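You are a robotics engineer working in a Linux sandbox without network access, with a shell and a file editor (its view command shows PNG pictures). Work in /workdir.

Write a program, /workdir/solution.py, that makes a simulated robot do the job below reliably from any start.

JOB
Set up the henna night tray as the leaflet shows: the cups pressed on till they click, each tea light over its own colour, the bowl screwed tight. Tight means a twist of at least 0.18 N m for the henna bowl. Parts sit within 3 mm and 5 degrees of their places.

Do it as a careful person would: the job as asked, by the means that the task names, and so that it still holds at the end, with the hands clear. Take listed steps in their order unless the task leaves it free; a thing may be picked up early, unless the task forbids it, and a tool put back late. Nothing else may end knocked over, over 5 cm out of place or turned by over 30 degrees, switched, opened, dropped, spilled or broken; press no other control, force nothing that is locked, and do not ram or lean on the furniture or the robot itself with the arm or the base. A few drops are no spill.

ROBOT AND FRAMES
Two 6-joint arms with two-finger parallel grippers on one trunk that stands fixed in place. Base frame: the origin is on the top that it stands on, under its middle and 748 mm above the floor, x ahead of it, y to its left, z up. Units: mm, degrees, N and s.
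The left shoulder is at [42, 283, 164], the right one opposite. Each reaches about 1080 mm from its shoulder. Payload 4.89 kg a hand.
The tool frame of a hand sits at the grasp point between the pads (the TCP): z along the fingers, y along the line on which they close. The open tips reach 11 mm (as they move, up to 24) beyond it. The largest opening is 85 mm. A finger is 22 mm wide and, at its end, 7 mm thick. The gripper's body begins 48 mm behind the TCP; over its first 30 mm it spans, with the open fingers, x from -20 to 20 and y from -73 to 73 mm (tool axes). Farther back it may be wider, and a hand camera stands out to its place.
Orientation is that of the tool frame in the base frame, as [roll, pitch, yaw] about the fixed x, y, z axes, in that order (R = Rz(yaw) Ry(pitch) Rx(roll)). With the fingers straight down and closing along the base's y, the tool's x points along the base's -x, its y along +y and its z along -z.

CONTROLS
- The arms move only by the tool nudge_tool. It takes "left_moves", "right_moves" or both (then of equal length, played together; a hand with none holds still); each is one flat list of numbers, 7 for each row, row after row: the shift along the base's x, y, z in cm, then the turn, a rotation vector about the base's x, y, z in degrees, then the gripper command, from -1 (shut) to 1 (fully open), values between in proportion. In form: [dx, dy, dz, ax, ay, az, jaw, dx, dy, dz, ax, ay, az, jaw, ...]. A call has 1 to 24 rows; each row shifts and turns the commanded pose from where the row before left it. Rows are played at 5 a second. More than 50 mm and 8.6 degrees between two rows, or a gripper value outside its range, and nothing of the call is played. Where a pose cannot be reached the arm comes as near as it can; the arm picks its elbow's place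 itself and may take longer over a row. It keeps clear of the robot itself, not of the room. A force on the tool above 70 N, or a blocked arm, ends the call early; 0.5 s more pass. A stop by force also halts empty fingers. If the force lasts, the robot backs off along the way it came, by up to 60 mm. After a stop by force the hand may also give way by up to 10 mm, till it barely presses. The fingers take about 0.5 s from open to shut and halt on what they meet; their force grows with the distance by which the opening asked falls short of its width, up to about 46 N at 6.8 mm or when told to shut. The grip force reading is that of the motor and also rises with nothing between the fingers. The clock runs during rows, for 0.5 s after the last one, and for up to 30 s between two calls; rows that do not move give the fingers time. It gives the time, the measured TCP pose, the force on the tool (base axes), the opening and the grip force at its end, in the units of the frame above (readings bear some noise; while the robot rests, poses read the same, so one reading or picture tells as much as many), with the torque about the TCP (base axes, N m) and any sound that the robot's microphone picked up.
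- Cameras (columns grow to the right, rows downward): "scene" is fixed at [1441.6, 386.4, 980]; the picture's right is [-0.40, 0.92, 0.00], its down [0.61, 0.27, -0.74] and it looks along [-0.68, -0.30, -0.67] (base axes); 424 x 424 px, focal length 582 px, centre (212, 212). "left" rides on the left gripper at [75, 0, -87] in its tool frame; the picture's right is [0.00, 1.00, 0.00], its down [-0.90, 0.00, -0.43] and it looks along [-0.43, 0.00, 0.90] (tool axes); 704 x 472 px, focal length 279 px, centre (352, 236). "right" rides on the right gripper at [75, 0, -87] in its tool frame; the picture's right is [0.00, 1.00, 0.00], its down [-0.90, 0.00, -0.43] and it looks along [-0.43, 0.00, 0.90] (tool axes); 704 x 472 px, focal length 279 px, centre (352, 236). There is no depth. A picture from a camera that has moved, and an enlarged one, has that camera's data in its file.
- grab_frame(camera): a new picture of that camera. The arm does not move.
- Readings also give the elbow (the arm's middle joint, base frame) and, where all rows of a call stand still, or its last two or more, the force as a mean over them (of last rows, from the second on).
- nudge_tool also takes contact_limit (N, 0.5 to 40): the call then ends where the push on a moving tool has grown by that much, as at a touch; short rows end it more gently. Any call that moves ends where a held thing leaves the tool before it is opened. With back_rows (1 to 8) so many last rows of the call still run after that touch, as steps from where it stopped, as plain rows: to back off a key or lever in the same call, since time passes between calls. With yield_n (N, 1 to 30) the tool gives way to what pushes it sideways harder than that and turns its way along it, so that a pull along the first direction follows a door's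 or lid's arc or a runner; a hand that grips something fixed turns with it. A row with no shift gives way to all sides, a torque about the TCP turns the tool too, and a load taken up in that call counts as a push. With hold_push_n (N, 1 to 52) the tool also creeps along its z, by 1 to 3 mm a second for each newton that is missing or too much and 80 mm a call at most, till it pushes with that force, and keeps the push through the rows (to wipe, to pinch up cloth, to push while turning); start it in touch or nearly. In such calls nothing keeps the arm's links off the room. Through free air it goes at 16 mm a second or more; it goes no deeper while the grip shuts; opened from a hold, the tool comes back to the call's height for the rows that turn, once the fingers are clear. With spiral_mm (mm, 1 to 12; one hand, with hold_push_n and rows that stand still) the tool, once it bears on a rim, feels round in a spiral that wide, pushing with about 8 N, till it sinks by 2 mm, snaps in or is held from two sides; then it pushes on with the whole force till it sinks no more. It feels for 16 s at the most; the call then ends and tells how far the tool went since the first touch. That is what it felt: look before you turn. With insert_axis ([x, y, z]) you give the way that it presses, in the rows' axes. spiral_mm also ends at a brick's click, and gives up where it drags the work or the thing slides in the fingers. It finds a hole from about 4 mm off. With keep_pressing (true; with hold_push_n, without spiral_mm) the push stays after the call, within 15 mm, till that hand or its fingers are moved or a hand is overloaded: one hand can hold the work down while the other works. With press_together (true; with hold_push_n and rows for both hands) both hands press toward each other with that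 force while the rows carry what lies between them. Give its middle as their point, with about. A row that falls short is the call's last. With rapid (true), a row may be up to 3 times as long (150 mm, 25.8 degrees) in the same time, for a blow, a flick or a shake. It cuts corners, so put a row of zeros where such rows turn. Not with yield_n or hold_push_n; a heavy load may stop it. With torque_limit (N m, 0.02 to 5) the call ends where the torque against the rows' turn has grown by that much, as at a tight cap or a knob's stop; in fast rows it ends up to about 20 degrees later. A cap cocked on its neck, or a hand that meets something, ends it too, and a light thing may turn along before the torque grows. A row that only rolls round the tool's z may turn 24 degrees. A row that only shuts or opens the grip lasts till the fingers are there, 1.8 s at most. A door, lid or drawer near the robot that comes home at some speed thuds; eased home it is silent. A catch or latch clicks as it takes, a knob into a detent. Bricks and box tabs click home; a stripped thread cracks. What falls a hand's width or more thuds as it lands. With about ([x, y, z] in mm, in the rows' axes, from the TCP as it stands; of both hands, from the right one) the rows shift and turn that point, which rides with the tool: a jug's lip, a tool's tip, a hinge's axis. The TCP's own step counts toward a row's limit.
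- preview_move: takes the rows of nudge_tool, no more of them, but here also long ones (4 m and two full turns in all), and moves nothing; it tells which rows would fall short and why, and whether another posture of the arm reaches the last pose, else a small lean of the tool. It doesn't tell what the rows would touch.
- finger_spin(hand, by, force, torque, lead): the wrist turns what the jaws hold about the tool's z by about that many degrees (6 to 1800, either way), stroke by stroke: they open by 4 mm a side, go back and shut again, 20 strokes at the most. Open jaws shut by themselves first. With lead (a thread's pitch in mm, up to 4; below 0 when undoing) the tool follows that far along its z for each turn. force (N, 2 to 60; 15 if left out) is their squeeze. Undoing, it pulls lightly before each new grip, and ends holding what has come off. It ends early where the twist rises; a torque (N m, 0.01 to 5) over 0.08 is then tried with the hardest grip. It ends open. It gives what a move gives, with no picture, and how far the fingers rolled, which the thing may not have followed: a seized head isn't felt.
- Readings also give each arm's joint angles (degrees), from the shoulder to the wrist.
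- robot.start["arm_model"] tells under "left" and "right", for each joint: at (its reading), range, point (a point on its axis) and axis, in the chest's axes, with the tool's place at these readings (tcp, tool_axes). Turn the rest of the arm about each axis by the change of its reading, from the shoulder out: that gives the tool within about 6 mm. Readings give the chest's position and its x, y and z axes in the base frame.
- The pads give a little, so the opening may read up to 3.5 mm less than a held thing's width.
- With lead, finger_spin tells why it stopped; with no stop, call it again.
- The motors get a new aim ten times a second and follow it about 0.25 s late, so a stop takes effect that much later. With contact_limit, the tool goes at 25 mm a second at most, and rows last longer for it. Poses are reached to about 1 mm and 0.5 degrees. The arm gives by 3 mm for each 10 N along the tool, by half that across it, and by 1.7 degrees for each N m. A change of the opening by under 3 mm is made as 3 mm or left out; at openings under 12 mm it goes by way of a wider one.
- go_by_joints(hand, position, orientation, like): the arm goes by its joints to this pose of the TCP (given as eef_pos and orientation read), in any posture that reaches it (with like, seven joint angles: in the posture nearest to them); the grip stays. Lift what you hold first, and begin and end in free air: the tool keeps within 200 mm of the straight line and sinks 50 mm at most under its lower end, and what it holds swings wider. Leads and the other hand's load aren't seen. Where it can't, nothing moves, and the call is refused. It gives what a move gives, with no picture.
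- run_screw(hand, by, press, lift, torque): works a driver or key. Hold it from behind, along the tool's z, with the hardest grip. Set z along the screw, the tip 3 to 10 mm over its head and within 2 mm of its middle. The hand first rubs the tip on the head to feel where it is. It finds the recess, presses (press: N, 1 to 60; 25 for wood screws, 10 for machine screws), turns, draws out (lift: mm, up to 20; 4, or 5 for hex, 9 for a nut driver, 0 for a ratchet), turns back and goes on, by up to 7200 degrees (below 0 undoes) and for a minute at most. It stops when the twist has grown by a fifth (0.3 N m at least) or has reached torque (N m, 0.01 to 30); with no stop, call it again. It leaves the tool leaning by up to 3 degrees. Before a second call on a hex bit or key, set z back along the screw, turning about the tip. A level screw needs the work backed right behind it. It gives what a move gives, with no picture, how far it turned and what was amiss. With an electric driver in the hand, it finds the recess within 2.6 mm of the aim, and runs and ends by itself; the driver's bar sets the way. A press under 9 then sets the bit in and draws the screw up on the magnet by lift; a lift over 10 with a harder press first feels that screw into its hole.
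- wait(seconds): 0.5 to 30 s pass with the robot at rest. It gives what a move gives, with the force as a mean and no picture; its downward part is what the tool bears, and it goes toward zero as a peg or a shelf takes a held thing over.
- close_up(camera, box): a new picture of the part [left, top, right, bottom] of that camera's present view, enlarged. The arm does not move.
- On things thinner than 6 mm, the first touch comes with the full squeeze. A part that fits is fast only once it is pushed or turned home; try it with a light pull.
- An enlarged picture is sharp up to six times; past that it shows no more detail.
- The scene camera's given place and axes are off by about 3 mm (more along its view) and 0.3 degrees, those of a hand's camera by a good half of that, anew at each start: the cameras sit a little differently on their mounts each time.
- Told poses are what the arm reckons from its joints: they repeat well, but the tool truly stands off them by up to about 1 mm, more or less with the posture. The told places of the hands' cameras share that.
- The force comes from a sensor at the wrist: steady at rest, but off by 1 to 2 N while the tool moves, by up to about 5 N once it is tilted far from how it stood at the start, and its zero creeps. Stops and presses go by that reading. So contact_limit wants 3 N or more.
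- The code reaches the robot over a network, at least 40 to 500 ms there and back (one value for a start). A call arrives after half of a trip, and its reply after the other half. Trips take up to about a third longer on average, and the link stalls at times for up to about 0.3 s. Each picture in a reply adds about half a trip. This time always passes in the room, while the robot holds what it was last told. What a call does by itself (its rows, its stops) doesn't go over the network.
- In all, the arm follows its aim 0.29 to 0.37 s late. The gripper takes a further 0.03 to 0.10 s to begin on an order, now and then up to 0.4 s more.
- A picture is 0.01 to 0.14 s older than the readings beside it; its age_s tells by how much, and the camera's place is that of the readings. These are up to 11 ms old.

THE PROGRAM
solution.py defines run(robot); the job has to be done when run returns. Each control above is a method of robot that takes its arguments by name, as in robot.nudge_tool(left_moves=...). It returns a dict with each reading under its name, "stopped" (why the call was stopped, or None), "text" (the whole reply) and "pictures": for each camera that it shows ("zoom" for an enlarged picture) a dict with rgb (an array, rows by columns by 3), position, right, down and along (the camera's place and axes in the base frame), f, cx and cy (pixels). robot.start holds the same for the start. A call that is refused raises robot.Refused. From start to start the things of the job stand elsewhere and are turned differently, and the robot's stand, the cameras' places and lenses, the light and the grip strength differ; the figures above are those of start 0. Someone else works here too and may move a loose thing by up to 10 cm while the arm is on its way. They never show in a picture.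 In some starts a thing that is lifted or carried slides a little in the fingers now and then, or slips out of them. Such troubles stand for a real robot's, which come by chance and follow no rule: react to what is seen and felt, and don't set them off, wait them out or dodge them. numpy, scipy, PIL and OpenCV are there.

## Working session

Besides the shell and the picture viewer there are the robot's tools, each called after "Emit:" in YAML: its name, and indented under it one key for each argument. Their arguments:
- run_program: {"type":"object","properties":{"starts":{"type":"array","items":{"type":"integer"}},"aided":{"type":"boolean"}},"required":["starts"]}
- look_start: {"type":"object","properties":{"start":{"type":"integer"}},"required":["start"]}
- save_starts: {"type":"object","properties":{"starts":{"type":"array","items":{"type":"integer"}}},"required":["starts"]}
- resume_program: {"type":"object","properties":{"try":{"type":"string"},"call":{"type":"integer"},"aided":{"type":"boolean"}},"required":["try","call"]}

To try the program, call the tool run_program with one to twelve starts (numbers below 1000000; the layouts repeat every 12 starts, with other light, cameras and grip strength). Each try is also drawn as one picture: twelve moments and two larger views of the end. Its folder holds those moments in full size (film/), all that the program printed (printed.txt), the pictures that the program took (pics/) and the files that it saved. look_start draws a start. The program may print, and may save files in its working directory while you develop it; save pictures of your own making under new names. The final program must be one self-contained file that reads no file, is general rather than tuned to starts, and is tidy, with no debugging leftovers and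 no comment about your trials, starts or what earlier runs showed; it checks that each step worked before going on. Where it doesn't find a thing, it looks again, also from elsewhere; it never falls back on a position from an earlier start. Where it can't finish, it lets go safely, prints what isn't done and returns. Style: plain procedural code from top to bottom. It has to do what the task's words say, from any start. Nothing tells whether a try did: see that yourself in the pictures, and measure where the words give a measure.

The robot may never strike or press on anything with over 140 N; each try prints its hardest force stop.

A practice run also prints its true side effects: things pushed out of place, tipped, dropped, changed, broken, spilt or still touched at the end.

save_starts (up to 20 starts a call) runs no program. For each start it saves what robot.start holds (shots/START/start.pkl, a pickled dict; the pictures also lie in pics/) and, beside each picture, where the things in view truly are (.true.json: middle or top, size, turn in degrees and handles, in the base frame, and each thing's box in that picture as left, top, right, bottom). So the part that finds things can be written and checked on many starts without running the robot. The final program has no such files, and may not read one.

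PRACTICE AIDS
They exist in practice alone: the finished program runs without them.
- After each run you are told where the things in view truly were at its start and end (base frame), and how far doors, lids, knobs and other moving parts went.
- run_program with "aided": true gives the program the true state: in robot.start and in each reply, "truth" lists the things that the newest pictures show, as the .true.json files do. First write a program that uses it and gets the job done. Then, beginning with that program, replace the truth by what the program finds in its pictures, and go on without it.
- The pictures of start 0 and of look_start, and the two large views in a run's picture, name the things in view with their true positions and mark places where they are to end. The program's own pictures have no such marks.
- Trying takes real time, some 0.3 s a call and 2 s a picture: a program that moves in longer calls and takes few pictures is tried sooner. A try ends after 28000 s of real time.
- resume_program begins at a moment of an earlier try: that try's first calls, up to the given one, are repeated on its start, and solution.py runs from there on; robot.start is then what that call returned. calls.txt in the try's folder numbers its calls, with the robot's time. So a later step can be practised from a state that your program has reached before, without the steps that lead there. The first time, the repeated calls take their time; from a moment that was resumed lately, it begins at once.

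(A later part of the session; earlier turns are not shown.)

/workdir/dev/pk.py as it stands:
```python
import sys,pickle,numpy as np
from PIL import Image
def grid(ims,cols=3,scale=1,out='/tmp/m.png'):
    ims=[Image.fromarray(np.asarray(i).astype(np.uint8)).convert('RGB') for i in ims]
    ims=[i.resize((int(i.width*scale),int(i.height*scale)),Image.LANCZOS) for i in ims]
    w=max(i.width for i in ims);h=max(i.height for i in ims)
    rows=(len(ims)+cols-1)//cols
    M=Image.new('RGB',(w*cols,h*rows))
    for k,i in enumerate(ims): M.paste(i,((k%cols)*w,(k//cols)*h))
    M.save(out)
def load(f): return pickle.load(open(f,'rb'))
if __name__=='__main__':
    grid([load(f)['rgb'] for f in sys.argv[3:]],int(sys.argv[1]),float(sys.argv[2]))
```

```bash
cd /workdir && for a in "0 326 365" "4 388 425" "8 348 385" "14 417 450"; do set -- $a; echo "== $1"; ./lg 26 $1 $2 $3 170 | grep -v '^\[[^]]*\]    \.' | head -16; done
```

```text
== 0
[326 v90]  l 5  [459.3,208.6,212.6] [-179.9,-0.5,172.5] F [-0.3,-0.2,-0.5] Mz 0.02 w 22.4 16.5 
[327 v90]  l 12  [403.0,117.6,212.9] [-179.8,-0.4,81.7] F [-0.7,-0.1,0.2] Mz 0.02 w 37.1 0.1 [heard: thud]
[328 v90]  l 1  [403.0,117.4,212.9] [-179.8,-0.4,81.7] F [-0.4,-0.2,-0.4] Mz 0.02 w 19.2 0.0 
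[328 v90] !! DROP cone [403.0,116.6,94.3] t0.1/-88 y-113.3
[328 v90] !! line_up Setback(dropped) 
[328 v90] > back_off (left)
[328 v90] > back_off (right)
[328 v90] > seek (cone)
[328 v90] > overlook ([402.99,116.46,12.63],170,180)
[329 v90]  l 5  [492.3,116.5,192.5] [-179.9,-0.1,89.9] F [-0.8,-0.7,0.1] Mz 0.03 w 85.1 0.1 
[331 v91]  l 15  [402.6,26.7,192.5] [-179.8,-0.1,0.0] F [-0.5,-0.2,-0.3] Mz 0.01 w 85.1 0.0 
[333 v92] TRUTH [([392.0,114.0,9.0],91),([509.0,269.0,60.0],0),([543.0,305.0,60.0],0),([577.0,342.0,60.0],0)]
[333 v93] = overlook ([402.99,116.46,12.63],170,180) -> (v91,v92,v93)  
[333 v93] = take_stock ((((v91,v92,v93),[402.99,116.46,12.63],170))) -> ([467.78,294.27,39.68],[463.57,293.86,35.66],[390.85,113.9,10.0],[391.21,113.72,10.95],[389.97,113
[333 v93] > overlook ([467.78,294.27,12.63],90,180)
[334 v93]  l 8  [512.7,216.9,192.5] [179.7,0.1,30.2] F [-0.5,-0.6,-0.2] Mz 0.01 w 85.1 0.1 
== 4
[388 v104]  l 12  [318.5,66.0,197.6] [-180.0,0.6,135.6] F [-1.4,-0.4,1.0] Mz 0.04 w 37.2 0.0 
[389 v104]  l 1  [318.5,66.0,197.6] [-180.0,0.6,135.6] F [-1.2,-0.1,0.8] Mz 0.03 w 19.1 0.1 
[389 v104] !! DROP cone [318.5,65.1,78.3] t0.1/85 y60.6
[389 v104] !! line_up Setback(dropped) 
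[389 v104] > back_off (left)
[389 v104] > back_off (right)
[389 v104] > seek (cone)
[389 v104] > overlook ([318.5,65.25,12.25],170,180)
[390 v104]  l 6  [240.7,20.1,192.4] [180.0,0.0,119.9] F [0.1,-0.3,0.9] Mz 0.02 w 85.1 0.1 
[392 v105]  l 7  [408.6,65.6,192.1] [180.0,-0.2,90.0] F [-0.9,0.1,0.7] Mz 0.01 w 85.1 0.1 
[394 v106] TRUTH [([392.0,66.0,57.0],0),([315.0,64.0,52.0],24),([516.0,311.0,60.0],0),([550.0,348.0,60.0],0)]
[394 v107] = overlook ([318.5,65.25,12.25],170,180) -> (v105,v106,v107)  
[394 v107] = take_stock ((((v105,v106,v107),[318.5,65.25,12.25],170))) -> () borne 0.74 
[394 v107] = choose_grasp ((cone,<cone green loose [516.2,310.3,0.9] t0.4/52 y-0.0>,<cone green loose [548.9,345.4,0.6] t1.5/32 y-0.0>),[0.0,52.0,0.0] t0.0/0 y90.0) -> (<
[394 v107] > pick (cone,right,[-0.0,-0.0,118.7] t180.0/90 y-60.0)
[395 v107]  l 16  [164.7,239.6,708.9] [180.0,0.4,160.0] F [-1.0,0.0,-0.2] Mz 0.0 w 85.1 0.2 
== 8
[348 v96]  l 12  [313.5,39.8,212.9] [179.3,0.2,132.4] F [0.1,-0.1,-0.7] Mz 0.0 w 36.7 0.1 
[349 v96]  l 1  [313.1,39.8,212.7] [179.3,0.2,132.4] F [0.0,-0.5,-0.2] Mz 0.01 w 19.9 0.0 
[349 v96] !! DROP cone [314.1,39.9,93.8] t0.4/-116 y72.6
[349 v96] !! line_up Setback(dropped) 
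[349 v96] > back_off (left)
[349 v96] > back_off (right)
[349 v96] > seek (cone)
[349 v96] > overlook ([313.92,39.52,12.58],170,180)
[350 v96]  l 5  [235.9,-5.9,192.6] [-179.9,-0.1,120.4] F [0.0,-0.6,0.2] Mz 0.02 w 85.1 0.0 
[352 v97]  l 5  [404.4,39.8,192.8] [-180.0,-0.1,90.1] F [-0.1,-0.8,0.1] Mz 0.01 w 85.1 0.1 
[354 v98] TRUTH [([388.0,35.0,58.0],3),([335.0,71.0,5.0],85),([549.0,273.0,61.0],0),([588.0,305.0,61.0],0)]
[354 v99] = overlook ([313.92,39.52,12.58],170,180) -> (v97,v98,v99)  
[354 v99] = take_stock ((((v97,v98,v99),[313.92,39.52,12.58],170))) -> ([335.19,70.92,4.68],[335.18,70.95,4.82],[268.49,5.57,48.73],[334.94,70.99,5.29],[333.87,70.31,7.72
[354 v99] > overlook ([335.19,70.92,12.58],90,180)
[355 v99]  l 2  [425.1,70.4,192.2] [-179.9,0.0,90.1] F [0.6,-1.5,-0.8] Mz 0.01 w 85.1 0.0 
[357 v100]  l 15  [334.9,-19.8,192.5] [-179.9,0.1,0.0] F [-0.3,-0.2,-0.4] Mz 0.01 w 85.1 0.0 
== 14
[417 v116]  r 12  [296.1,17.6,211.6] [179.7,0.2,143.6] F [-0.8,-0.1,-0.8] Mz -0.02 w 37.2 0.1 [heard: thud]
[418 v116]  r 1  [296.3,17.6,211.4] [179.7,0.3,143.6] F [-0.9,-0.4,-1.1] Mz -0.02 w 19.1 0.0 
[418 v116] !! DROP cone [297.0,18.4,92.9] t0.3/-145 y-51.6
[418 v116] !! line_up Setback(dropped) 
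[418 v116] > back_off (left)
[418 v116] > back_off (right)
[418 v116] > seek (cone)
[418 v116] > overlook ([296.79,18.23,11.64],170,180)
[419 v116]  r 11  [387.4,18.3,191.6] [-179.7,-0.1,90.0] F [-0.2,-0.5,-0.4] Mz 0.02 w 85.3 0.0 
[421 v117]  r 8  [206.6,17.8,191.3] [-179.9,-0.1,89.9] F [0.2,-0.2,-1.1] Mz -0.01 w 85.3 0.1 
[423 v118] TRUTH [([400.0,-65.0,57.0],0),([329.0,35.0,4.0],85),([395.0,9.0,57.0],0),([295.0,-10.0,4.0],85)]
[423 v119] = overlook ([296.79,18.23,11.64],170,180) -> (v117,v118,v119)  
[423 v119] = take_stock ((((v117,v118,v119),[296.79,18.23,11.64],170))) -> ([414.55,-151.19,40.9],[422.87,-156.91,56.65],[412.9,-155.34,40.38],[403.95,-163.21,48.33],[295
[423 v119] > overlook ([414.55,-151.19,11.64],90,180)
[424 v119]  r 7  [336.1,-106.4,192.0] [180.0,-0.2,60.1] F [-1.1,-0.1,-0.7] Mz -0.01 w 85.3 0.1 
[426 v120]  r 7  [459.7,-228.9,192.0] [-179.9,-0.1,29.9] F [-0.9,-0.5,-0.1] Mz -0.01 w 85.3 0.1 
```

```bash
cd /workdir && ./mk && ./lint; cp solution.py /workdir/dev/final_a.py
```

```text
2040 solution.py
```

Emit:
run_program:
  starts: [84,85,86,87,88,89,90,91,92,93,94,95]

```text
start 84: the program ran to its end; ended at 922 s after 340 calls; force stops 0; side effects: none; picture: runs/027_start84/film.png
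truly, at the start (base frame, mm): henna tray middle [359.0, 49.0, 41.0], turned 48.0 degrees; turned pillar middle [639.0, 292.0, 33.0], turned 47.0 degrees; cone carrier middle [612.0, 160.0, 11.0], turned 77.0 degrees; domed lid middle [350.0, -216.0, 21.0], turned -151.0 degrees; bridal henna cone middle [475.0, 232.0, 62.0], turned 47.0 degrees; tea light middle [209.0, -171.0, 10.0], turned 137.0 degrees; bridal henna cone middle [509.0, 269.0, 62.0], turned 47.0 degrees; tea light middle [226.0, -322.0, 10.0], turned 89.0 degrees; bridal henna cone middle [543.0, 306.0, 62.0], turned 47.0 degrees; tea light middle [307.0, -274.0, 10.0], turned 46.0 degrees; bridal henna cone middle [576.0, 342.0, 62.0], turned 47.0 degrees; tea light middle [298.0, -151.0, 10.0], turned -13.0 degrees; henna bowl middle [783.0, 204.0, 22.0], turned -87.0 degrees; candle cup middle [55.0, -197.0, 14.0], turned 24.0 degrees; candle cup middle [131.0, -129.0, 14.0], turned -46.0 degrees; candle cup middle [168.0, -52.0, 14.0], turned -82.0 degrees
truly, at the end (base frame, mm): henna tray middle [355.0, 47.0, 41.0], turned 47.0 degrees; turned pillar middle [355.0, 48.0, 30.0], turned 70.0 degrees; cone carrier middle [355.0, 47.0, 70.0], turned 47.0 degrees; domed lid middle [356.0, 47.0, 132.0], turned -134.0 degrees; bridal henna cone middle [392.0, 86.0, 59.0], turned -116.0 degrees; tea light middle [351.0, 145.0, 23.0], turned -100.0 degrees; bridal henna cone middle [317.0, 83.0, 59.0], turned 94.0 degrees; tea light middle [453.0, 51.0, 23.0], turned 30.0 degrees; bridal henna cone middle [319.0, 9.0, 59.0], turned 109.0 degrees; tea light middle [359.0, -52.0, 23.0], turned -177.0 degrees; bridal henna cone middle [394.0, 11.0, 59.0], turned 124.0 degrees; tea light middle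 [258.0, 44.0, 23.0], turned -71.0 degrees; henna bowl middle [355.0, 47.0, 99.0], turned -88.0 degrees; candle cup middle [453.0, 51.0, 11.0], turned -35.0 degrees; candle cup middle [257.0, 43.0, 11.0], turned -90.0 degrees; candle cup middle [352.0, 145.0, 11.0], turned -5.0 degrees

start 85: the program ran to its end; ended at 836 s after 354 calls; force stops 0; side effects: none; picture: runs/027_start85/film.png
truly, at the start (base frame, mm): henna tray middle [463.0, 58.0, 44.0], turned 89.0 degrees; turned pillar middle [493.0, 428.0, 36.0], turned 88.0 degrees; cone carrier middle [558.0, 310.0, 14.0], turned 118.0 degrees; domed lid middle [586.0, -155.0, 24.0], turned 89.0 degrees; bridal henna cone middle [407.0, 277.0, 65.0], turned 88.0 degrees; tea light middle [458.0, -232.0, 13.0], turned 89.0 degrees; bridal henna cone middle [409.0, 327.0, 65.0], turned 88.0 degrees; tea light middle [547.0, -346.0, 13.0], turned -152.0 degrees; bridal henna cone middle [411.0, 377.0, 65.0], turned 88.0 degrees; tea light middle [602.0, -237.0, 13.0], turned 154.0 degrees; bridal henna cone middle [413.0, 427.0, 65.0], turned 88.0 degrees; tea light middle [514.0, -175.0, 13.0], turned 174.0 degrees; henna bowl middle [603.0, 496.0, 19.0], turned 175.0 degrees; candle cup middle [379.0, -333.0, 17.0], turned -1.0 degrees; candle cup middle [365.0, -221.0, 17.0], turned 107.0 degrees; candle cup middle [283.0, -160.0, 9.0], turned 65.0 degrees
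truly, at the end (base frame, mm): henna tray middle [460.0, 59.0, 44.0], turned 90.0 degrees; turned pillar middle [460.0, 60.0, 33.0], turned 52.0 degrees; cone carrier middle [460.0, 59.0, 73.0], turned 90.0 degrees; domed lid middle [461.0, 60.0, 135.0], turned 118.0 degrees; bridal henna cone middle [460.0, 9.0, 62.0], turned 102.0 degrees; tea light middle [529.0, -10.0, 26.0], turned 119.0 degrees; bridal henna cone middle [513.0, 59.0, 62.0], turned 177.0 degrees; tea light middle [391.0, -10.0, 26.0], turned 178.0 degrees; bridal henna cone middle [461.0, 112.0, 62.0], turned 87.0 degrees; tea light middle [392.0, 129.0, 26.0], turned 124.0 degrees; bridal henna cone middle [408.0, 61.0, 62.0], turned 132.0 degrees; tea light middle [530.0, 128.0, 26.0], turned -96.0 degrees; henna bowl middle [460.0, 59.0, 102.0], turned 90.0 degrees; candle cup middle [391.0, -10.0, 14.0], turned 14.0 degrees; candle cup middle [529.0, -10.0, 14.0], turned -149.0 degrees; candle cup middle [530.0, 128.0, 14.0], turned 5.0 degrees

start 86: the simulator could not run this start; take another

start 87: the simulator could not run this start; take another

start 88: the program ran to its end; ended at 909 s after 378 calls; force stops 0; side effects: none; picture: runs/027_start88/film.png
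truly, at the start (base frame, mm): henna tray middle [358.0, 28.0, 40.0], turned 47.0 degrees; turned pillar middle [612.0, 297.0, 32.0], turned 47.0 degrees; cone carrier middle [586.0, 165.0, 10.0], turned 77.0 degrees; domed lid middle [308.0, -208.0, 20.0], turned 49.0 degrees; bridal henna cone middle [448.0, 237.0, 61.0], turned 47.0 degrees; tea light middle [161.0, -183.0, 9.0], turned 49.0 degrees; bridal henna cone middle [482.0, 274.0, 61.0], turned 47.0 degrees; bridal henna cone middle [516.0, 311.0, 61.0], turned 47.0 degrees; tea light middle [238.0, -250.0, 9.0], turned 49.0 degrees; bridal henna cone middle [550.0, 348.0, 61.0], turned 47.0 degrees; tea light middle [212.0, -125.0, 9.0], turned 49.0 degrees; henna bowl middle [763.0, 250.0, 16.0], turned -178.0 degrees; candle cup middle [30.0, -179.0, 13.0], turned -166.0 degrees; candle cup middle [115.0, -140.0, 13.0], turned 66.0 degrees; candle cup middle [137.0, -45.0, 13.0], turned 63.0 degrees; candle cup middle [85.0, -262.0, 13.0], turned -101.0 degrees
truly, at the end (base frame, mm): henna tray middle [357.0, 27.0, 40.0], turned 55.0 degrees; turned pillar middle [357.0, 27.0, 29.0], turned 14.0 degrees; cone carrier middle [358.0, 27.0, 69.0], turned 55.0 degrees; domed lid middle [357.0, 26.0, 131.0], turned 59.0 degrees; bridal henna cone middle [386.0, 68.0, 58.0], turned -110.0 degrees; tea light middle [339.0, 124.0, 23.0], turned 180.0 degrees; bridal henna cone middle [316.0, 56.0, 58.0], turned 118.0 degrees; tea light middle [454.0, 44.0, 23.0], turned -74.0 degrees; bridal henna cone middle [329.0, -16.0, 58.0], turned 57.0 degrees; tea light middle [374.0, -70.0, 23.0], turned 164.0 degrees; bridal henna cone middle [401.0, -3.0, 58.0], turned 87.0 degrees; tea light middle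 [260.0, 10.0, 23.0], turned -1.0 degrees; henna bowl middle [357.0, 27.0, 98.0], turned -149.0 degrees; candle cup middle [454.0, 44.0, 11.0], turned 145.0 degrees; candle cup middle [261.0, 9.0, 11.0], turned 31.0 degrees; candle cup middle [340.0, 123.0, 11.0], turned 76.0 degrees

start 89: the simulator could not run this start; take another

start 90: the program ran to its end; ended at 1006 s after 377 calls; force stops 0; side effects: none; picture: runs/027_start90/film.png
truly, at the start (base frame, mm): henna tray middle [502.0, 59.0, 45.0], turned 97.0 degrees; turned pillar middle [468.0, 419.0, 37.0], turned 94.0 degrees; cone carrier middle [608.0, 304.0, 15.0], turned 178.0 degrees; domed lid middle [638.0, -137.0, 25.0], turned -145.0 degrees; bridal henna cone middle [399.0, 259.0, 66.0], turned 94.0 degrees; tea light middle [531.0, -235.0, 14.0], turned -20.0 degrees; bridal henna cone middle [395.0, 309.0, 66.0], turned 94.0 degrees; tea light middle [464.0, -237.0, 14.0], turned -59.0 degrees; bridal henna cone middle [392.0, 359.0, 66.0], turned 94.0 degrees; tea light middle [606.0, -234.0, 14.0], turned 94.0 degrees; bridal henna cone middle [389.0, 408.0, 66.0], turned 94.0 degrees; tea light middle [520.0, -168.0, 14.0], turned -49.0 degrees; henna bowl middle [311.0, 420.0, 21.0], turned 35.0 degrees; candle cup middle [431.0, -323.0, 18.0], turned 4.0 degrees; candle cup middle [392.0, -251.0, 18.0], turned -180.0 degrees; candle cup middle [366.0, -174.0, 15.0], turned -25.0 degrees
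truly, at the end (base frame, mm): henna tray middle [501.0, 57.0, 45.0], turned 104.0 degrees; turned pillar middle [502.0, 57.0, 34.0], turned 63.0 degrees; cone carrier middle [501.0, 58.0, 74.0], turned -166.0 degrees; domed lid middle [502.0, 57.0, 136.0], turned -131.0 degrees; bridal henna cone middle [514.0, 6.0, 63.0], turned 123.0 degrees; tea light middle [417.0, 108.0, 27.0], turned -52.0 degrees; bridal henna cone middle [553.0, 71.0, 63.0], turned -43.0 degrees; tea light middle [451.0, -28.0, 27.0], turned -105.0 degrees; bridal henna cone middle [490.0, 108.0, 63.0], turned -87.0 degrees; tea light middle [586.0, 7.0, 27.0], turned -147.0 degrees; bridal henna cone middle [451.0, 45.0, 63.0], turned 168.0 degrees; tea light middle [552.0, 142.0, 27.0], turned 40.0 degrees; henna bowl middle [501.0, 57.0, 103.0], turned -33.0 degrees; candle cup middle [417.0, 108.0, 15.0], turned 68.0 degrees; candle cup middle [552.0, 141.0, 15.0], turned -76.0 degrees; candle cup middle [585.0, 7.0, 15.0], turned 31.0 degrees
Setback: the carrier is no longer where it was.
Setback: the left hand did not arrive (stopped in row 12 (left hand): the held thing left the tool; the commanded pose is now the measured one).

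start 91: the program ran to its end; ended at 1021 s after 393 calls; force stops 0; side effects: none; picture: runs/027_start91/film.png
truly, at the start (base frame, mm): henna tray middle [341.0, 43.0, 38.0], turned 48.0 degrees; turned pillar middle [603.0, 307.0, 30.0], turned 48.0 degrees; cone carrier middle [631.0, 148.0, 8.0], turned 159.0 degrees; domed lid middle [302.0, -182.0, 18.0], turned -114.0 degrees; bridal henna cone middle [440.0, 244.0, 59.0], turned 48.0 degrees; tea light middle [173.0, -229.0, 7.0], turned 150.0 degrees; bridal henna cone middle [474.0, 281.0, 59.0], turned 48.0 degrees; tea light middle [186.0, -362.0, 7.0], turned -58.0 degrees; bridal henna cone middle [507.0, 319.0, 59.0], turned 48.0 degrees; tea light middle [264.0, -257.0, 7.0], turned -160.0 degrees; bridal henna cone middle [540.0, 356.0, 59.0], turned 48.0 degrees; tea light middle [229.0, -146.0, 7.0], turned 23.0 degrees; henna bowl middle [697.0, 266.0, 19.0], turned 55.0 degrees; candle cup middle [49.0, -189.0, 11.0], turned -42.0 degrees; candle cup middle [68.0, -103.0, 11.0], turned 128.0 degrees; candle cup middle [124.0, -20.0, 8.0], turned -149.0 degrees
truly, at the end (base frame, mm): henna tray middle [341.0, 42.0, 38.0], turned 58.0 degrees; turned pillar middle [340.0, 42.0, 27.0], turned 49.0 degrees; cone carrier middle [341.0, 41.0, 67.0], turned 148.0 degrees; domed lid middle [341.0, 41.0, 129.0], turned -101.0 degrees; bridal henna cone middle [367.0, 85.0, 56.0], turned -106.0 degrees; tea light middle [318.0, 138.0, 21.0], turned -76.0 degrees; bridal henna cone middle [298.0, 68.0, 56.0], turned 121.0 degrees; tea light middle [437.0, 64.0, 21.0], turned 3.0 degrees; bridal henna cone middle [314.0, -2.0, 56.0], turned 92.0 degrees; tea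 light middle [364.0, -54.0, 21.0], turned -46.0 degrees; bridal henna cone middle [385.0, 14.0, 56.0], turned 137.0 degrees; tea light middle [245.0, 19.0, 21.0], turned -30.0 degrees; henna bowl middle [341.0, 42.0, 96.0], turned 23.0 degrees; candle cup middle [363.0, -54.0, 9.0], turned 92.0 degrees; candle cup middle [245.0, 19.0, 9.0], turned 142.0 degrees; candle cup middle [318.0, 137.0, 9.0], turned 178.0 degrees
Setback: the carrier is no longer where it was.

start 92: the simulator could not run this start; take another

start 93: the program ran to its end; ended at 736 s after 337 calls; force stops 0; side effects: none; picture: runs/027_start93/film.png
truly, at the start (base frame, mm): henna tray middle [384.0, 23.0, 40.0], turned 44.0 degrees; turned pillar middle [653.0, 253.0, 32.0], turned 67.0 degrees; cone carrier middle [618.0, 122.0, 10.0], turned -29.0 degrees; domed lid middle [292.0, -212.0, 20.0], turned 36.0 degrees; bridal henna cone middle [467.0, 239.0, 61.0], turned 45.0 degrees; tea light middle [176.0, -169.0, 9.0], turned 3.0 degrees; bridal henna cone middle [502.0, 274.0, 61.0], turned 45.0 degrees; tea light middle [121.0, -308.0, 9.0], turned 139.0 degrees; bridal henna cone middle [538.0, 309.0, 61.0], turned 45.0 degrees; tea light middle [209.0, -218.0, 9.0], turned 119.0 degrees; bridal henna cone middle [573.0, 344.0, 61.0], turned 45.0 degrees; tea light middle [280.0, -134.0, 9.0], turned -70.0 degrees; henna bowl middle [747.0, 188.0, 21.0], turned 51.0 degrees; candle cup middle [45.0, -139.0, 13.0], turned -54.0 degrees; candle cup middle [108.0, -93.0, 13.0], turned -54.0 degrees; candle cup middle [165.0, -19.0, 13.0], turned -50.0 degrees
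truly, at the end (base frame, mm): henna tray middle [381.0, 24.0, 40.0], turned 45.0 degrees; turned pillar middle [381.0, 24.0, 29.0], turned 37.0 degrees; cone carrier middle [382.0, 24.0, 69.0], turned -45.0 degrees; domed lid middle [381.0, 23.0, 131.0], turned 66.0 degrees; bridal henna cone middle [419.0, 60.0, 58.0], turned -136.0 degrees; tea light middle [382.0, 122.0, 22.0], turned 108.0 degrees; bridal henna cone middle [346.0, 60.0, 58.0], turned 104.0 degrees; tea light middle [480.0, 23.0, 22.0], turned 169.0 degrees; bridal henna cone middle [344.0, -13.0, 58.0], turned 59.0 degrees; tea light middle [381.0, -74.0, 22.0], turned -136.0 degrees; bridal henna cone middle [418.0, -12.0, 58.0], turned 74.0 degrees; tea light middle [284.0, 25.0, 22.0], turned -131.0 degrees; henna bowl middle [381.0, 24.0, 98.0], turned -3.0 degrees; candle cup middle [479.0, 23.0, 10.0], turned -114.0 degrees; candle cup middle [283.0, 25.0, 10.0], turned -54.0 degrees; candle cup middle [382.0, 122.0, 10.0], turned -110.0 degrees

start 94: the program ran to its end; ended at 809 s after 340 calls; force stops 0; side effects: none; picture: runs/027_start94/film.png
truly, at the start (base frame, mm): henna tray middle [531.0, -22.0, 45.0], turned 86.0 degrees; turned pillar middle [544.0, 341.0, 37.0], turned 86.0 degrees; cone carrier middle [605.0, 221.0, 15.0], turned 116.0 degrees; domed lid middle [604.0, -216.0, 25.0], turned 78.0 degrees; bridal henna cone middle [452.0, 192.0, 66.0], turned 86.0 degrees; tea light middle [504.0, -306.0, 14.0], turned -128.0 degrees; bridal henna cone middle [456.0, 242.0, 66.0], turned 86.0 degrees; tea light middle [597.0, -413.0, 14.0], turned 26.0 degrees; bridal henna cone middle [460.0, 292.0, 66.0], turned 86.0 degrees;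 tea light middle [627.0, -333.0, 14.0], turned -57.0 degrees; bridal henna cone middle [464.0, 342.0, 66.0], turned 86.0 degrees; tea light middle [522.0, -224.0, 14.0], turned 29.0 degrees; henna bowl middle [714.0, 388.0, 21.0], turned -43.0 degrees; candle cup middle [402.0, -388.0, 18.0], turned -4.0 degrees; candle cup middle [408.0, -311.0, 18.0], turned -4.0 degrees; candle cup middle [354.0, -233.0, 14.0], turned -163.0 degrees
truly, at the end (base frame, mm): henna tray middle [530.0, -22.0, 45.0], turned 83.0 degrees; turned pillar middle [531.0, -22.0, 34.0], turned 44.0 degrees; cone carrier middle [530.0, -21.0, 74.0], turned 83.0 degrees; domed lid middle [530.0, -23.0, 136.0], turned 100.0 degrees; bridal henna cone middle [538.0, 30.0, 63.0], turned 64.0 degrees; tea light middle [469.0, 55.0, 27.0], turned -15.0 degrees; bridal henna cone middle [480.0, -16.0, 63.0], turned 154.0 degrees; tea light middle [607.0, 39.0, 27.0], turned 124.0 degrees; bridal henna cone middle [525.0, -73.0, 63.0], turned 94.0 degrees; tea light middle [591.0, -99.0, 27.0], turned 56.0 degrees; bridal henna cone middle [582.0, -28.0, 63.0], turned 169.0 degrees; tea light middle [453.0, -82.0, 27.0], turned -38.0 degrees; henna bowl middle [530.0, -22.0, 103.0], turned -148.0 degrees; candle cup middle [607.0, 39.0, 15.0], turned -56.0 degrees; candle cup middle [453.0, -82.0, 15.0], turned 79.0 degrees; candle cup middle [470.0, 55.0, 15.0], turned -121.0 degrees

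start 95: the program ran to its end; ended at 894 s after 407 calls; force stops 0; side effects: none; picture: runs/027_start95/film.png
truly, at the start (base frame, mm): henna tray middle [351.0, -62.0, 41.0], turned 134.0 degrees; turned pillar middle [74.0, 191.0, 34.0], turned 138.0 degrees; cone carrier middle [206.0, 167.0, 12.0], turned 168.0 degrees; domed lid middle [589.0, -89.0, 22.0], turned -129.0 degrees; bridal henna cone middle [136.0, 28.0, 63.0], turned 138.0 degrees; tea light middle [575.0, -254.0, 11.0], turned -14.0 degrees; bridal henna cone middle [99.0, 62.0, 63.0], turned 138.0 degrees; tea light middle [735.0, -223.0, 11.0], turned 46.0 degrees; bridal henna cone middle [61.0, 95.0, 63.0], turned 138.0 degrees; tea light middle [637.0, -155.0, 11.0], turned -112.0 degrees; bridal henna cone middle [24.0, 128.0, 63.0], turned 138.0 degrees; tea light middle [491.0, -185.0, 11.0], turned -40.0 degrees; henna bowl middle [160.0, 281.0, 23.0], turned 48.0 degrees; candle cup middle [575.0, -390.0, 15.0], turned 25.0 degrees; candle cup middle [500.0, -320.0, 15.0], turned 123.0 degrees; candle cup middle [408.0, -294.0, 12.0], turned 7.0 degrees
truly, at the end (base frame, mm): henna tray middle [351.0, -63.0, 41.0], turned 132.0 degrees; turned pillar middle [350.0, -63.0, 30.0], turned 95.0 degrees; cone carrier middle [350.0, -63.0, 70.0], turned 132.0 degrees; domed lid middle [351.0, -63.0, 132.0], turned -117.0 degrees; bridal henna cone middle [384.0, -102.0, 60.0], turned 150.0 degrees; tea light middle [253.0, -58.0, 24.0], turned -63.0 degrees; bridal henna cone middle [388.0, -27.0, 60.0], turned -114.0 degrees; tea light middle [345.0, -161.0, 24.0], turned 103.0 degrees; bridal henna cone middle [315.0, -26.0, 60.0], turned -45.0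 degrees; tea light middle [449.0, -68.0, 24.0], turned 140.0 degrees; bridal henna cone middle [313.0, -97.0, 60.0], turned 150.0 degrees; tea light middle [355.0, 35.0, 24.0], turned -48.0 degrees; henna bowl middle [351.0, -63.0, 99.0], turned -13.0 degrees; candle cup middle [346.0, -161.0, 12.0], turned 100.0 degrees; candle cup middle [355.0, 35.0, 12.0], turned 60.0 degrees; candle cup middle [449.0, -68.0, 12.0], turned 107.0 degrees
Setback: the right hand did not arrive (stopped in row 12 (right hand): the held thing left the tool; the commanded pose is now the measured one).
Setback: the part is not in the fingers.
```

```bash
cd /workdir; grep -l "left the tool" runs/*/calls.txt runs/*/log.txt runs/*/printed.txt 2>/dev/null | tr '\n' ' '; echo; head -3 runs/027_start95/calls.txt | cut -c1-200; ls runs/027_start95; grep -h "left the tool" runs/*/log.txt | grep '   \. ' | cut -c1-170
```

```text
runs/018_start25/log.txt runs/022_start50/log.txt runs/022_start54/log.txt runs/023_start61/log.txt runs/024_start5/log.txt runs/024_start6/log.txt runs/025_start6/log.txt runs/026_start0/log.txt runs/026_start5/log.txt runs/018_start25/printed.txt runs/022_start54/printed.txt runs/023_start61/printed.txt runs/024_start5/printed.txt runs/024_start6/printed.txt runs/027_start90/printed.txt runs/027_start95/printed.txt 
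1 1.6 s nudge_tool
2 3.7 s nudge_tool
3 3.8 s grab_frame
calls.txt
film
film.png
pics
printed.txt
solution.py
[267 v88 632s r888]    . nudge_ l 14  [555.5, 305.5, 133.0] [-179.7, 0.0, 146.5] F [-0.7, -0.1, 0.2] Mz -0.01 w 0.0 35.7 ['stopped in row 5 (left hand): the held thing le
[352 v97 877s r1447]    . nudge_ r 7  [80.2, 129.5, 187.0] [179.9, 0.2, 150.1] F [0.2, -0.2, 0.5] Mz -0.02 w 19.3 0.0 ['stopped in row 7 (right hand): the held thing left
[289 v79 660s r1139]    . nudge_ r 17  [637.5, -136.3, 75.3] [179.9, 0.1, -164.9] F [0.1, -0.6, 0.4] Mz -0.02 w 0.0 33.8 ['stopped in row 1 (right hand): the held thing l
[248 v72 589s r1045]    . nudge_ l 24  [558.6, 357.5, 163.7] [-177.7, -40.7, -137.0] F [1.5, 1.1, 0.7] Mz -0.04 w 0.0 30.0 ['heard: thud', 'stopped in row 11 (left hand):
[44 v21 144s r564]    . nudge_ l 16  [206.9, -22.8, 98.6] [-179.9, 0.1, -152.6] F [0.5, 0.3, -0.3] Mz 0.02 w 0.0 38.8 ['stopped in row 4 (left hand): the held thing left 
[140 v73 506s r1294]    . nudge_ l 16  [403.3, -139.3, 85.0] [179.8, -16.6, 10.5] F [0.2, -0.3, -0.4] Mz 0.0 w 0.0 27.7 ['stopped in row 6 (left hand): the held thing lef
[263 v102 728s r1623]    . nudge_ r 21  [427.9, 108.8, 97.5] [-179.7, -0.6, -131.8] F [0.7, -0.1, 0.2] Mz 0.01 w 32.8 0.0 ['stopped in row 18 (right hand): the held thing
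[154 v75 570s r1270]    . nudge_ l 24  [410.3, -230.7, 132.5] [-179.8, 0.2, 50.6] F [0.1, -0.3, -0.1] Mz -0.01 w 0.0 35.2 ['stopped in row 6 (left hand): the held thing l
[383 v112 1042s r2624]    . nudge_ l 1  [383.9, 169.7, 37.3] [178.5, -0.6, 72.1] F [-0.6, -0.3, 0.3] Mz 0.0 w 16.0 7.5 ['stopped in row 1 (left hand): the held thing left
[410 v125 1165s r2864]    . nudge_ l 24  [519.1, 37.9, 181.0] [161.8, -40.4, 74.3] F [1.7, -0.7, 2.2] Mz 0.13 w 19.2 0.0 ['heard: thud', 'stopped in row 9 (left hand): th
```

View /workdir/runs/027_start95/film.png

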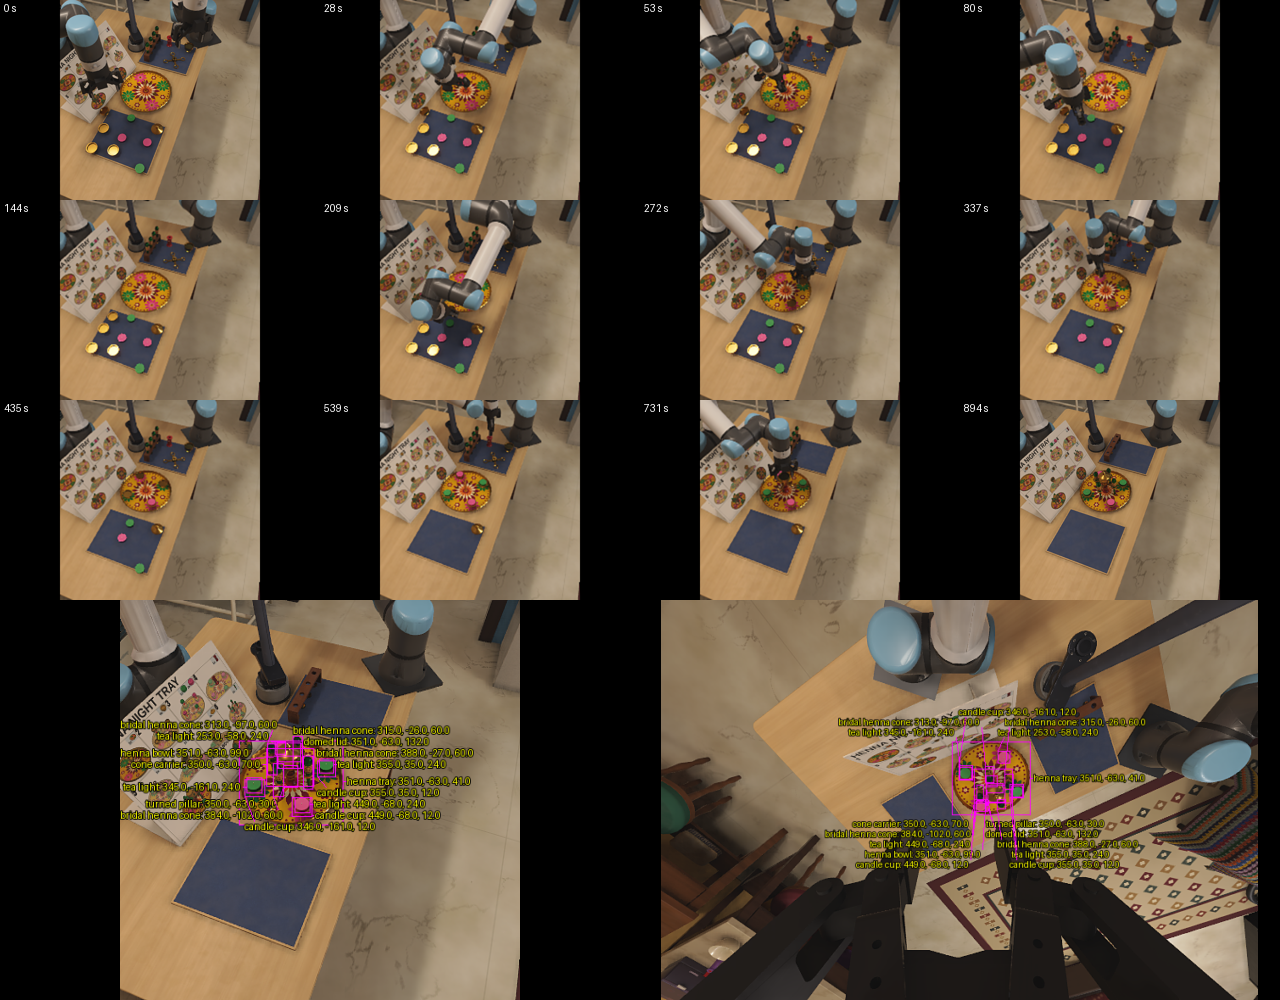

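```bash
cd /workdir && cat dev/vz.py dev/cases.py; cat src/66_look.py; ./lg 26 11 236 250 200 | grep -v '^\[[^]]*\]  [lr] ' | head -12
```

```text
import sys,glob,pickle,types
import numpy as np, cv2
from pk import grid,load
np.set_printoptions(suppress=True,linewidth=200,precision=2)
exec(compile(''.join(open(f).read() for f in sorted(glob.glob('/workdir/src/*.py'))),'all','exec'),globals())
def draw(view,kind,pose,im=None,reach=.8):
    im=np.ascontiguousarray(view['rgb']).copy() if im is None else im
    P,N,g,px,_=match_edges(view,kind,pose,reach)
    for q,gg in zip(project(view,P),g):
        cv2.circle(im,tuple((q*16).round().astype(int).tolist()),20,(0,255,255) if abs(gg)<.3+.6*px else (255,255,255),-1,cv2.LINE_AA,4)
    return im
def pp(pose): return '%s tilt %.1f az %.0f yaw %.1f'%(pose[:3,3].round(2),tilt_of(pose),bearing(pose[:3,2]),bearing(pose[:3,0]))
def resid(kind,pose,views):
    out={}
    for v in views:
        P,N,g,px,_=match_edges(v,kind,pose,1.0); L=apply(np.linalg.inv(pose),P); n=N@pose[:3,:3]
        for l,nn,gg in zip(L,n,g):
            r=np.hypot(*l[:2])
            if np.isfinite(gg): out.setdefault((round(r,1),round(l[2],1)),[]).append((nn[:2]@l[:2]/r,nn[2],gg))
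    for k,v in out.items():
        v=np.array(v)
        if len(v)>12:
            w=np.ones(len(v))
            for i in range(8):
                s=np.linalg.lstsq(np.r_[v[:,:2]*w[:,None],np.eye(2)*.3],np.r_[v[:,2]*w,0,0],rcond=None)[0]; e=v[:,:2]@s-v[:,2]; w=1/(1+(e/.15)**2)**.5
            print('   ',tuple(map(float,k)),len(v),'dr,dz',s,'res %.2f'%np.median(abs(e)))
def rundir(run): return sorted(glob.glob('/workdir/runs/%03d_start%s'%(run if isinstance(run,tuple) else (run,'*'))))[0]
def lv(run,n,job=True):
    d=load('%s/v%03d.pk'%(rundir(run),n))
    d['rgb']=cv2.imdecode(d['png'],-1); d['clear']=cv2.imdecode(d['cpng'],-1); d['slopes']=slopes(d['rgb'])
    if job: JOB.update(d['job'])
    return d
def nviews(run): return len(glob.glob(rundir(run)+'/v*.pk'))
KN={'candle cup':'cup','tea light':'light','turned pillar':'pillar','cone carrier':'carrier','henna bowl':'bowl','domed lid':'lid','bridal henna cone':'cone','henna tray':'tray'}
def truth(run):
    t=load(rundir(run)+'/truth.pk')
    return t
def crop(view,centre,rad,things=(),size=360):
    c=project(view,centre); d=(centre-view['eye'][:3,3])@view['eye'][:3,2]; h=rad*view['f']/max(d,1); k=size/2/h
    M=np.array([[k,0,size/2-k*c[0]],[0,k,size/2-k*c[1]]])
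    im=cv2.warpAffine(view['rgb'],M,(size,size),flags=cv2.INTER_CUBIC); cl=cv2.warpAffine(view['clear'],M,(size,size),flags=cv2.INTER_NEAREST)
    im[cl==0]=im[cl==0]//2+np.uint8([0,0,90])
    for kind,pose in things:
        P,N,g,px,_=match_edges(view,kind,pose,.8)
        for q,gg in zip(project(view,P)*k+M[:,2],g):
            cv2.circle(im,tuple((q*16).round().astype(int).tolist()),16,(0,255,255) if abs(gg)<.3+.6*px else (255,255,255),-1,cv2.LINE_AA,4)
    return im
M15={'right':shift(-.27,-.59,-2.3)@turn(-.09,.12,-.17),'left':shift(.73,.17,1.2)@turn(-.04,.16,-.11)}
def oldview(f,cam):
    p=load(f); told=told_place(p); rgb=np.ascontiguousarray(p['rgb'])
    return {'rgb':rgb,'slopes':slopes(rgb),'eye':told@M15[cam],'f':p['f'],'middle':np.array([p['cx'],p['cy']])-.5,'clear':np.ones(rgb.shape[:2],np.uint8),'p':p}
def why(room,hand,pose,width):
    j=joints_for(hand,pose)
    if j is None: return (-100,'ik')
    column,upper,fore,wrist,palm,fingers=arm_balls(hand,j,width); trunk=np.vstack([column,upper]); whole=np.vstack([upper,fore,wrist,palm,fingers])
    return min((round(float(v),1),k) for k,v in dict(wt=gap(wrist,trunk)-38,pt=gap(palm,trunk)-34,ft=gap(fingers,trunk)-22,pf=gap(palm,fore)-10,oth=gap(whole,room["other"])-54,mast=gap(whole,MAST)-8,up=block_gap(room,upper),fore=block_gap(room,fore)-6,wr=block_gap(room,wrist)-6,palm=block_gap(room,palm)-6,fing=block_gap(room,fingers)-1).items())
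JOB['barred']={h:[] for h in HANDS}
from vz import *
import re
def case(run,start,call):
    """state and views at the first take_stock after the call that led to a grasp choice"""
    L=open(rundir((run,str(start)))+'/log.txt').read().split('\n'); vs=None
    for l in L:
        m=re.match(r'\[(\d+) v(\d+)',l)
        if not m or int(m[1])<call: continue
        if '!! DROP' in l and vs is None: kind=l.split('DROP ')[1].split()[0]
        if '= overlook' in l: 
            vs=[int(x) for x in re.findall(r'v(\d+)',l.split('->')[1])]; a=re.search(r'\(\[(.*?)\], (\d+)',l); mid=np.array(eval(a[1])); rad=int(a[2])
            if 'first' not in locals(): first=(vs,mid,rad)
        if vs and ('make_room' in l or 'choose_grasp' in l):
            views=[lv((run,str(start)),n) for n in vs]; k=re.search(r'loose \[(.*?)\] t([\d.]+)/(-?\d+)',l)
            pose=shift(*eval(k[1]))@turn(z=float(k[3]))@turn(y=float(k[2]))
            part=dict(kind=kind,pose=pose,colour=None,state='loose'); JOB['parts'].append(part); JOB['barred']={h:[] for h in HANDS}
            return part,views,mid,rad
        if 'STEP FAILED' in l: break
    vs,mid,rad=first
    return dict(kind=kind),[lv((run,str(start)),n) for n in vs],mid,rad
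BLOCKED=[(1,166),(1,389),(4,245),(5,325),(5,461),(6,391),(6,410),(6,431),(7,416),(8,255),(15,104),(15,727)]
LOST=[(0,450,(313,75,53)),(10,363,(477,107,24)),(11,81,(488,-142,22)),(14,423,(108,115,57)),(15,625,(483,20,135)),(21,424,(312,-77,27))]

# ---------------------------------------------------------------- taking pictures

def finger_boxes(width):
    """The corners of the boxes that the hand's own camera sees of the gripper."""
    inner, tip = width / 2 - 0.5, tip_reach(width) + 0.5
    boxes = [((-12, inner, -50), (12, inner + 9, tip)), ((-10, inner, -50), (10, inner + 19, tip - 6)),
             ((-20, inner, -70), (20, inner + 33, tip - 42)), ((-40, 0, -70), (20, 60, -48))]
    return [np.array(list(itertools.product(*zip(*box)))) * (1, side, 1) for box in boxes for side in (-1, 1)]


def robot_bodies(camera, joints=None):
    """The robot as convex sets of points, for what it hides from this camera."""
    ball = unit(np.array([way for way in itertools.product((-1, 0, 1), repeat=3) if any(way)]))
    rods, bodies = [MAST[4:]], []
    for hand in HANDS:
        own, width = hand == camera, float(reading(hand, "width"))
        angles = joints if own and joints is not None else joints_now(hand)
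        rods += arm_balls(hand, angles, width)[1:4 if own else 6]
        if own:
            bodies += [apply(link_frames(hand, angles)[3], box) for box in finger_boxes(width)]
    return bodies + [row[:3] + row[3] * ball for row in np.vstack(rods)]


def blank_view(camera, eye=None):
    """What the camera's whole picture would cover, now or from another place."""
    lens = JOB["lenses"][camera]
    if eye is None:
        eye = told_place(lens) if camera == "scene" else tool_pose(camera) @ HAND_CAMERA
    return {"eye": eye @ JOB["mount"][camera], "f": lens["f"], "middle": np.array([lens["cx"], lens["cy"]]),
            "clear": np.ones(lens["size"], np.uint8)}


def told_place(picture):
    pose = shift(*picture["position"])
    axes = np.column_stack([picture["right"], picture["down"], picture["along"]])
    pose[:3, :3] = Rotation.from_matrix(axes).as_matrix()
    return pose


def look(camera, middle=None, radius=0.0):
    """A new view from the camera, enlarged to a ball of this radius round the middle."""
    whole = blank_view(camera)
    size, share = np.array(whole["clear"].shape[::-1]), 1.0
    if middle is not None:
        depth = max((middle - whole["eye"][:3, 3]) @ whole["eye"][:3, 2], 1)
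        share = max(2 * radius * whole["f"] / depth / size[1], 1 / 6)
    if share > 0.9:
        picture = command("grab_frame", camera=camera)["pictures"][camera]
    else:
        corner = np.clip(project(whole, middle) - share * size / 2, 0, (1 - share) * size)
        box = [round(number) for number in (*corner, *(corner + share * size))]
        picture = command("close_up", camera=camera, box=box)["pictures"]["zoom"]
    rgb, told = np.ascontiguousarray(picture["rgb"]), told_place(picture)
    view = {"camera": camera, "rgb": rgb, "slopes": slopes(rgb), "told": told,
            "eye": told @ JOB["mount"][camera], "f": picture["f"],
            "middle": np.array([picture["cx"], picture["cy"]]) - 0.5,
            "clear": np.pad(np.ones(np.subtract(rgb.shape[:2], 6), np.uint8), 3)}
    return screened(view, robot_bodies(camera))

[236 v62] !! DROP light [348.4,-159.7,40.3] t0.2/-1 y43.8
[236 v62] !! line_up Setback(dropped) 
[236 v62] > back_off (left)
[237 v62] > back_off (right)
[237 v62] > seek (light)
[237 v62] > overlook ([348.43,-159.75,15.88],170,180)
[242 v64] TRUTH [([253.0,-60.0,26.0],0),([350.0,-161.0,26.0],0),([450.0,-65.0,26.0],0),([352.0,35.0,26.0],0)]
[242 v65] = overlook ([348.43,-159.75,15.88],170,180) -> (v63,v64,v65)  
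[242 v65] = take_stock ((((v63,v64,v65),[348.43,-159.75,15.88],170))) -> ([235.12,-59.26,12.25],[226.87,-59.51,12.42],[237.56,-59.66,15.62],[227.62,-59.27,13.11],[422.77,-61.97,2.58]) borne 0.90 
[242 v65] > overlook ([235.12,-59.26,15.88],90,180)
[247 v67] TRUTH [([253.0,-60.0,26.0],0),([350.0,-161.0,26.0],0),([450.0,-65.0,26.0],0),([352.0,35.0,26.0],0)]
[247 v68] = overlook ([235.12,-59.26,15.88],90,180) -> (v66,v67,v68)  
```

```bash
cd /workdir && cat src/50_vision.py; cat dev/t_lost.py
```

```text
# ---------------------------------------------------------------- pictures

def slopes(rgb):
    """The colour slopes' products (xx, xy, yy) at each pixel, in units of the grain."""
    image = cv2.GaussianBlur(np.sqrt(rgb.astype(np.float32) + 8), (0, 0), 1.0)
    dx, dy = cv2.Scharr(image, -1, 1, 0) / 32, cv2.Scharr(image, -1, 0, 1) / 32
    products = np.dstack([(dx * dx).sum(2), (dx * dy).sum(2), (dy * dy).sum(2)])
    grain = np.percentile(products[..., 0] + products[..., 2], 20)
    return products / np.float32(np.clip(grain, 0.015 ** 2, 0.04 ** 2))


def edge_strength(products, cos, sin):
    """How strongly the colour changes in this direction, and not across it."""
    xx, xy, yy = np.moveaxis(products, -1, 0)
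    along = cos * cos * xx + 2 * cos * sin * xy + sin * sin * yy
    return np.sqrt(np.maximum(along - 5 * (xx + yy - along), 0))


def project(view, points):
    local = (np.asarray(points) - view["eye"][:3, 3]) @ view["eye"][:3, :3]
    return local[..., :2] / np.maximum(local[..., 2:], 1) * view["f"] + view["middle"]


def sample(image, pixels, how=cv2.INTER_LINEAR):
    return cv2.remap(image, np.clip(pixels, -99, 9999).astype(np.float32), None, how)


def in_sight(view, points):
    """Which points are in the picture and not behind the robot."""
    return sample(view["clear"], project(view, points)[None], cv2.INTER_NEAREST)[0] > 0


def screened(view, bodies):
    """The view, less what these convex sets of points cover in it."""
    clear = view["clear"].copy()
    for points in bodies:
        if ((points - view["eye"][:3, 3]) @ view["eye"][:3, 2]).min() > 10:
            cv2.fillConvexPoly(clear, cv2.convexHull(project(view, points).astype(np.int32)), 0)
    return {**view, "clear": clear}


def overhead(view, middle, half, step):
    """A level grid of points round the middle, their colours, and which are in sight."""
    span = np.arange(-half, half + step / 2, step)
    points = middle + np.dstack([*np.meshgrid(span, span), np.zeros((len(span),) * 2)])
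    pixels = project(view, points)
    seen = sample(view["clear"], pixels, cv2.INTER_NEAREST) > 0
    return points, sample(view["rgb"], pixels), seen


def has_colour(rgb, colour):
    red, green, blue = np.moveaxis(rgb + 4.0, -1, 0)
    if colour == "pink":
        return (red > 1.25 * green) & (blue > 0.95 * green) & (blue > 0.25 * red)
    if colour == "green":
        return (green > 1.05 * red) & (green > 1.15 * blue)
    if colour == "red":
        return (red > 2 * green) & (red > 2 * blue)
    if colour == "yellow":
        return (green > 1.9 * blue) & (green > 0.5 * red) & (red > green)
    if colour == "blue":
        return (blue > 0.95 * red) & (blue > 0.95 * green) & (blue > 30)
    return (blue > 0.62 * red) & (blue < 1.05 * red) & (green > blue) & (red > 70)


def match_edges(view, kind, pose, reach):
    """For each piece of the outline, the nearest clear edge of the picture within reach.

    Gives the points, the directions of search, the distances to the edges (nan where there
    is none), the size of a pixel there, and the share of the outline that is in sight.
    """
    eye = view["eye"][:3, 3]
    edges = outline(kind, pose, eye)
    seen = in_sight(view, edges[:, :3])
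    if seen.sum() < 8:
        return np.zeros((0, 3)), np.zeros((0, 3)), np.zeros(0), 1.0, 0.0
    points, ways = edges[seen, :3], edges[seen, 3:]
    normals = unit(np.cross(points - eye, ways))
    pixel = np.median((points - eye) @ view["eye"][:3, 2]) / view["f"]
    reach = max(reach, 2 * pixel)
    offsets = np.linspace(-reach, reach, 2 * min(int(reach / pixel), 40) + 5)
    way = unit(project(view, points + 0.1 * ways) - project(view, points))
    pixels = project(view, points[:, None] + offsets[:, None] * normals[:, None])
    strength = edge_strength(sample(view["slopes"], pixels, cv2.INTER_CUBIC), -way[:, 1:], way[:, :1])
    before, at, after = strength[:, :-2], strength[:, 1:-1], strength[:, 2:]
    merit = ((at > before) & (at >= after) & (at > 4)) * at / (at + 12)
    merit = merit * np.exp(-(offsets[1:-1] / reach) ** 2)
    best = np.arange(len(points)), merit.argmax(axis=1)
    between = (after - before)[best] / (4 * at - 2 * before - 2 * after + 1e-9)[best]
    gaps = offsets[best[1] + 1] + between * (offsets[1] - offsets[0])
    return points, normals, np.where(merit[best] > 0, gaps, np.nan), pixel, seen.mean()


def weighted_rows(match, pivot, reach):
    """The equations that tie a small move about the pivot to the matched edges."""
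    points, normals, gaps, pixel, _ = match
    weights = np.nan_to_num(1 / (1 + (gaps / max(0.4 * reach, 0.8 * pixel)) ** 2)) / (0.3 + pixel)
    rows = np.c_[normals, np.radians(np.cross(points - pivot, normals))]
    return rows * weights[:, None], np.nan_to_num(gaps) * weights


def fit(kind, pose, views, slack, reaches=(3, 2, 1.4, 1, 0.7, 0.5, 0.5)):
    """Moves the pose till its outline lies on the pictures' edges.

    slack tells how far it may be off, along and about the base's axes. Gives the pose and
    its support: the share of the outline that the pictures bear out.
    """
    total, hold = np.zeros(6), np.diag(1 / np.array(slack, float))
    for reach in reaches:
        pivot = apply(pose, (0, 0, 0 if kind == "tray" else 0.8 * MODELS[kind]["height"]))
        rows, gaps = zip(*[weighted_rows(match_edges(view, kind, pose, reach), pivot, reach)
                           for view in views])
        step = np.linalg.lstsq(np.vstack([*rows, hold]), np.concatenate([*gaps, -hold @ total]),
                               rcond=None)[0]
        pose, total = nudged(pose, step, pivot), total + step
    return pose, support(kind, pose, views)


def support(kind, pose, views):
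    borne, sight = 0.0, 0.0
    for view in views:
        _, _, gaps, pixel, share = match_edges(view, kind, pose, 0.8)
        if share:
            borne += share * np.mean(np.abs(gaps) < 0.3 + 0.6 * pixel)
            sight += share
    return borne / max(sight, 0.2 if kind == "tray" else 0.6)

from cases import *
import time
from multiprocessing import Pool
def one(x):
    s,c,t=x; p,vs,mid,rad=case(24,s,c); k=p['kind']; out=['%s %d/%d off %.0f'%(k,s,c,apart(mid,t))]; t0=time.time()
    for tilt in RESTING[k]:
        f=detect(k,tilt,vs,mid,rad)
        good=[(round(m,2),round(tilt_of(q['pose'])),round(np.linalg.norm(centre_of(k,q['pose'])-t))) for m,q in f if np.linalg.norm(centre_of(k,q['pose'])-t)<15]
        bad=[round(m,2) for m,q in f if np.linalg.norm(centre_of(k,q['pose'])-t)>=15]
        if good or max(bad,default=0)>.7: out.append('%d:%s|%s'%(tilt,max(good,default=''),max(bad,default='')))
    return ' '.join(out).replace('np.float64','').replace('(','').replace(')','').replace(', ',',')+' %.0fs'%(time.time()-t0)
if __name__=='__main__':
    for r in Pool(2).map(one,LOST): print(r)
```

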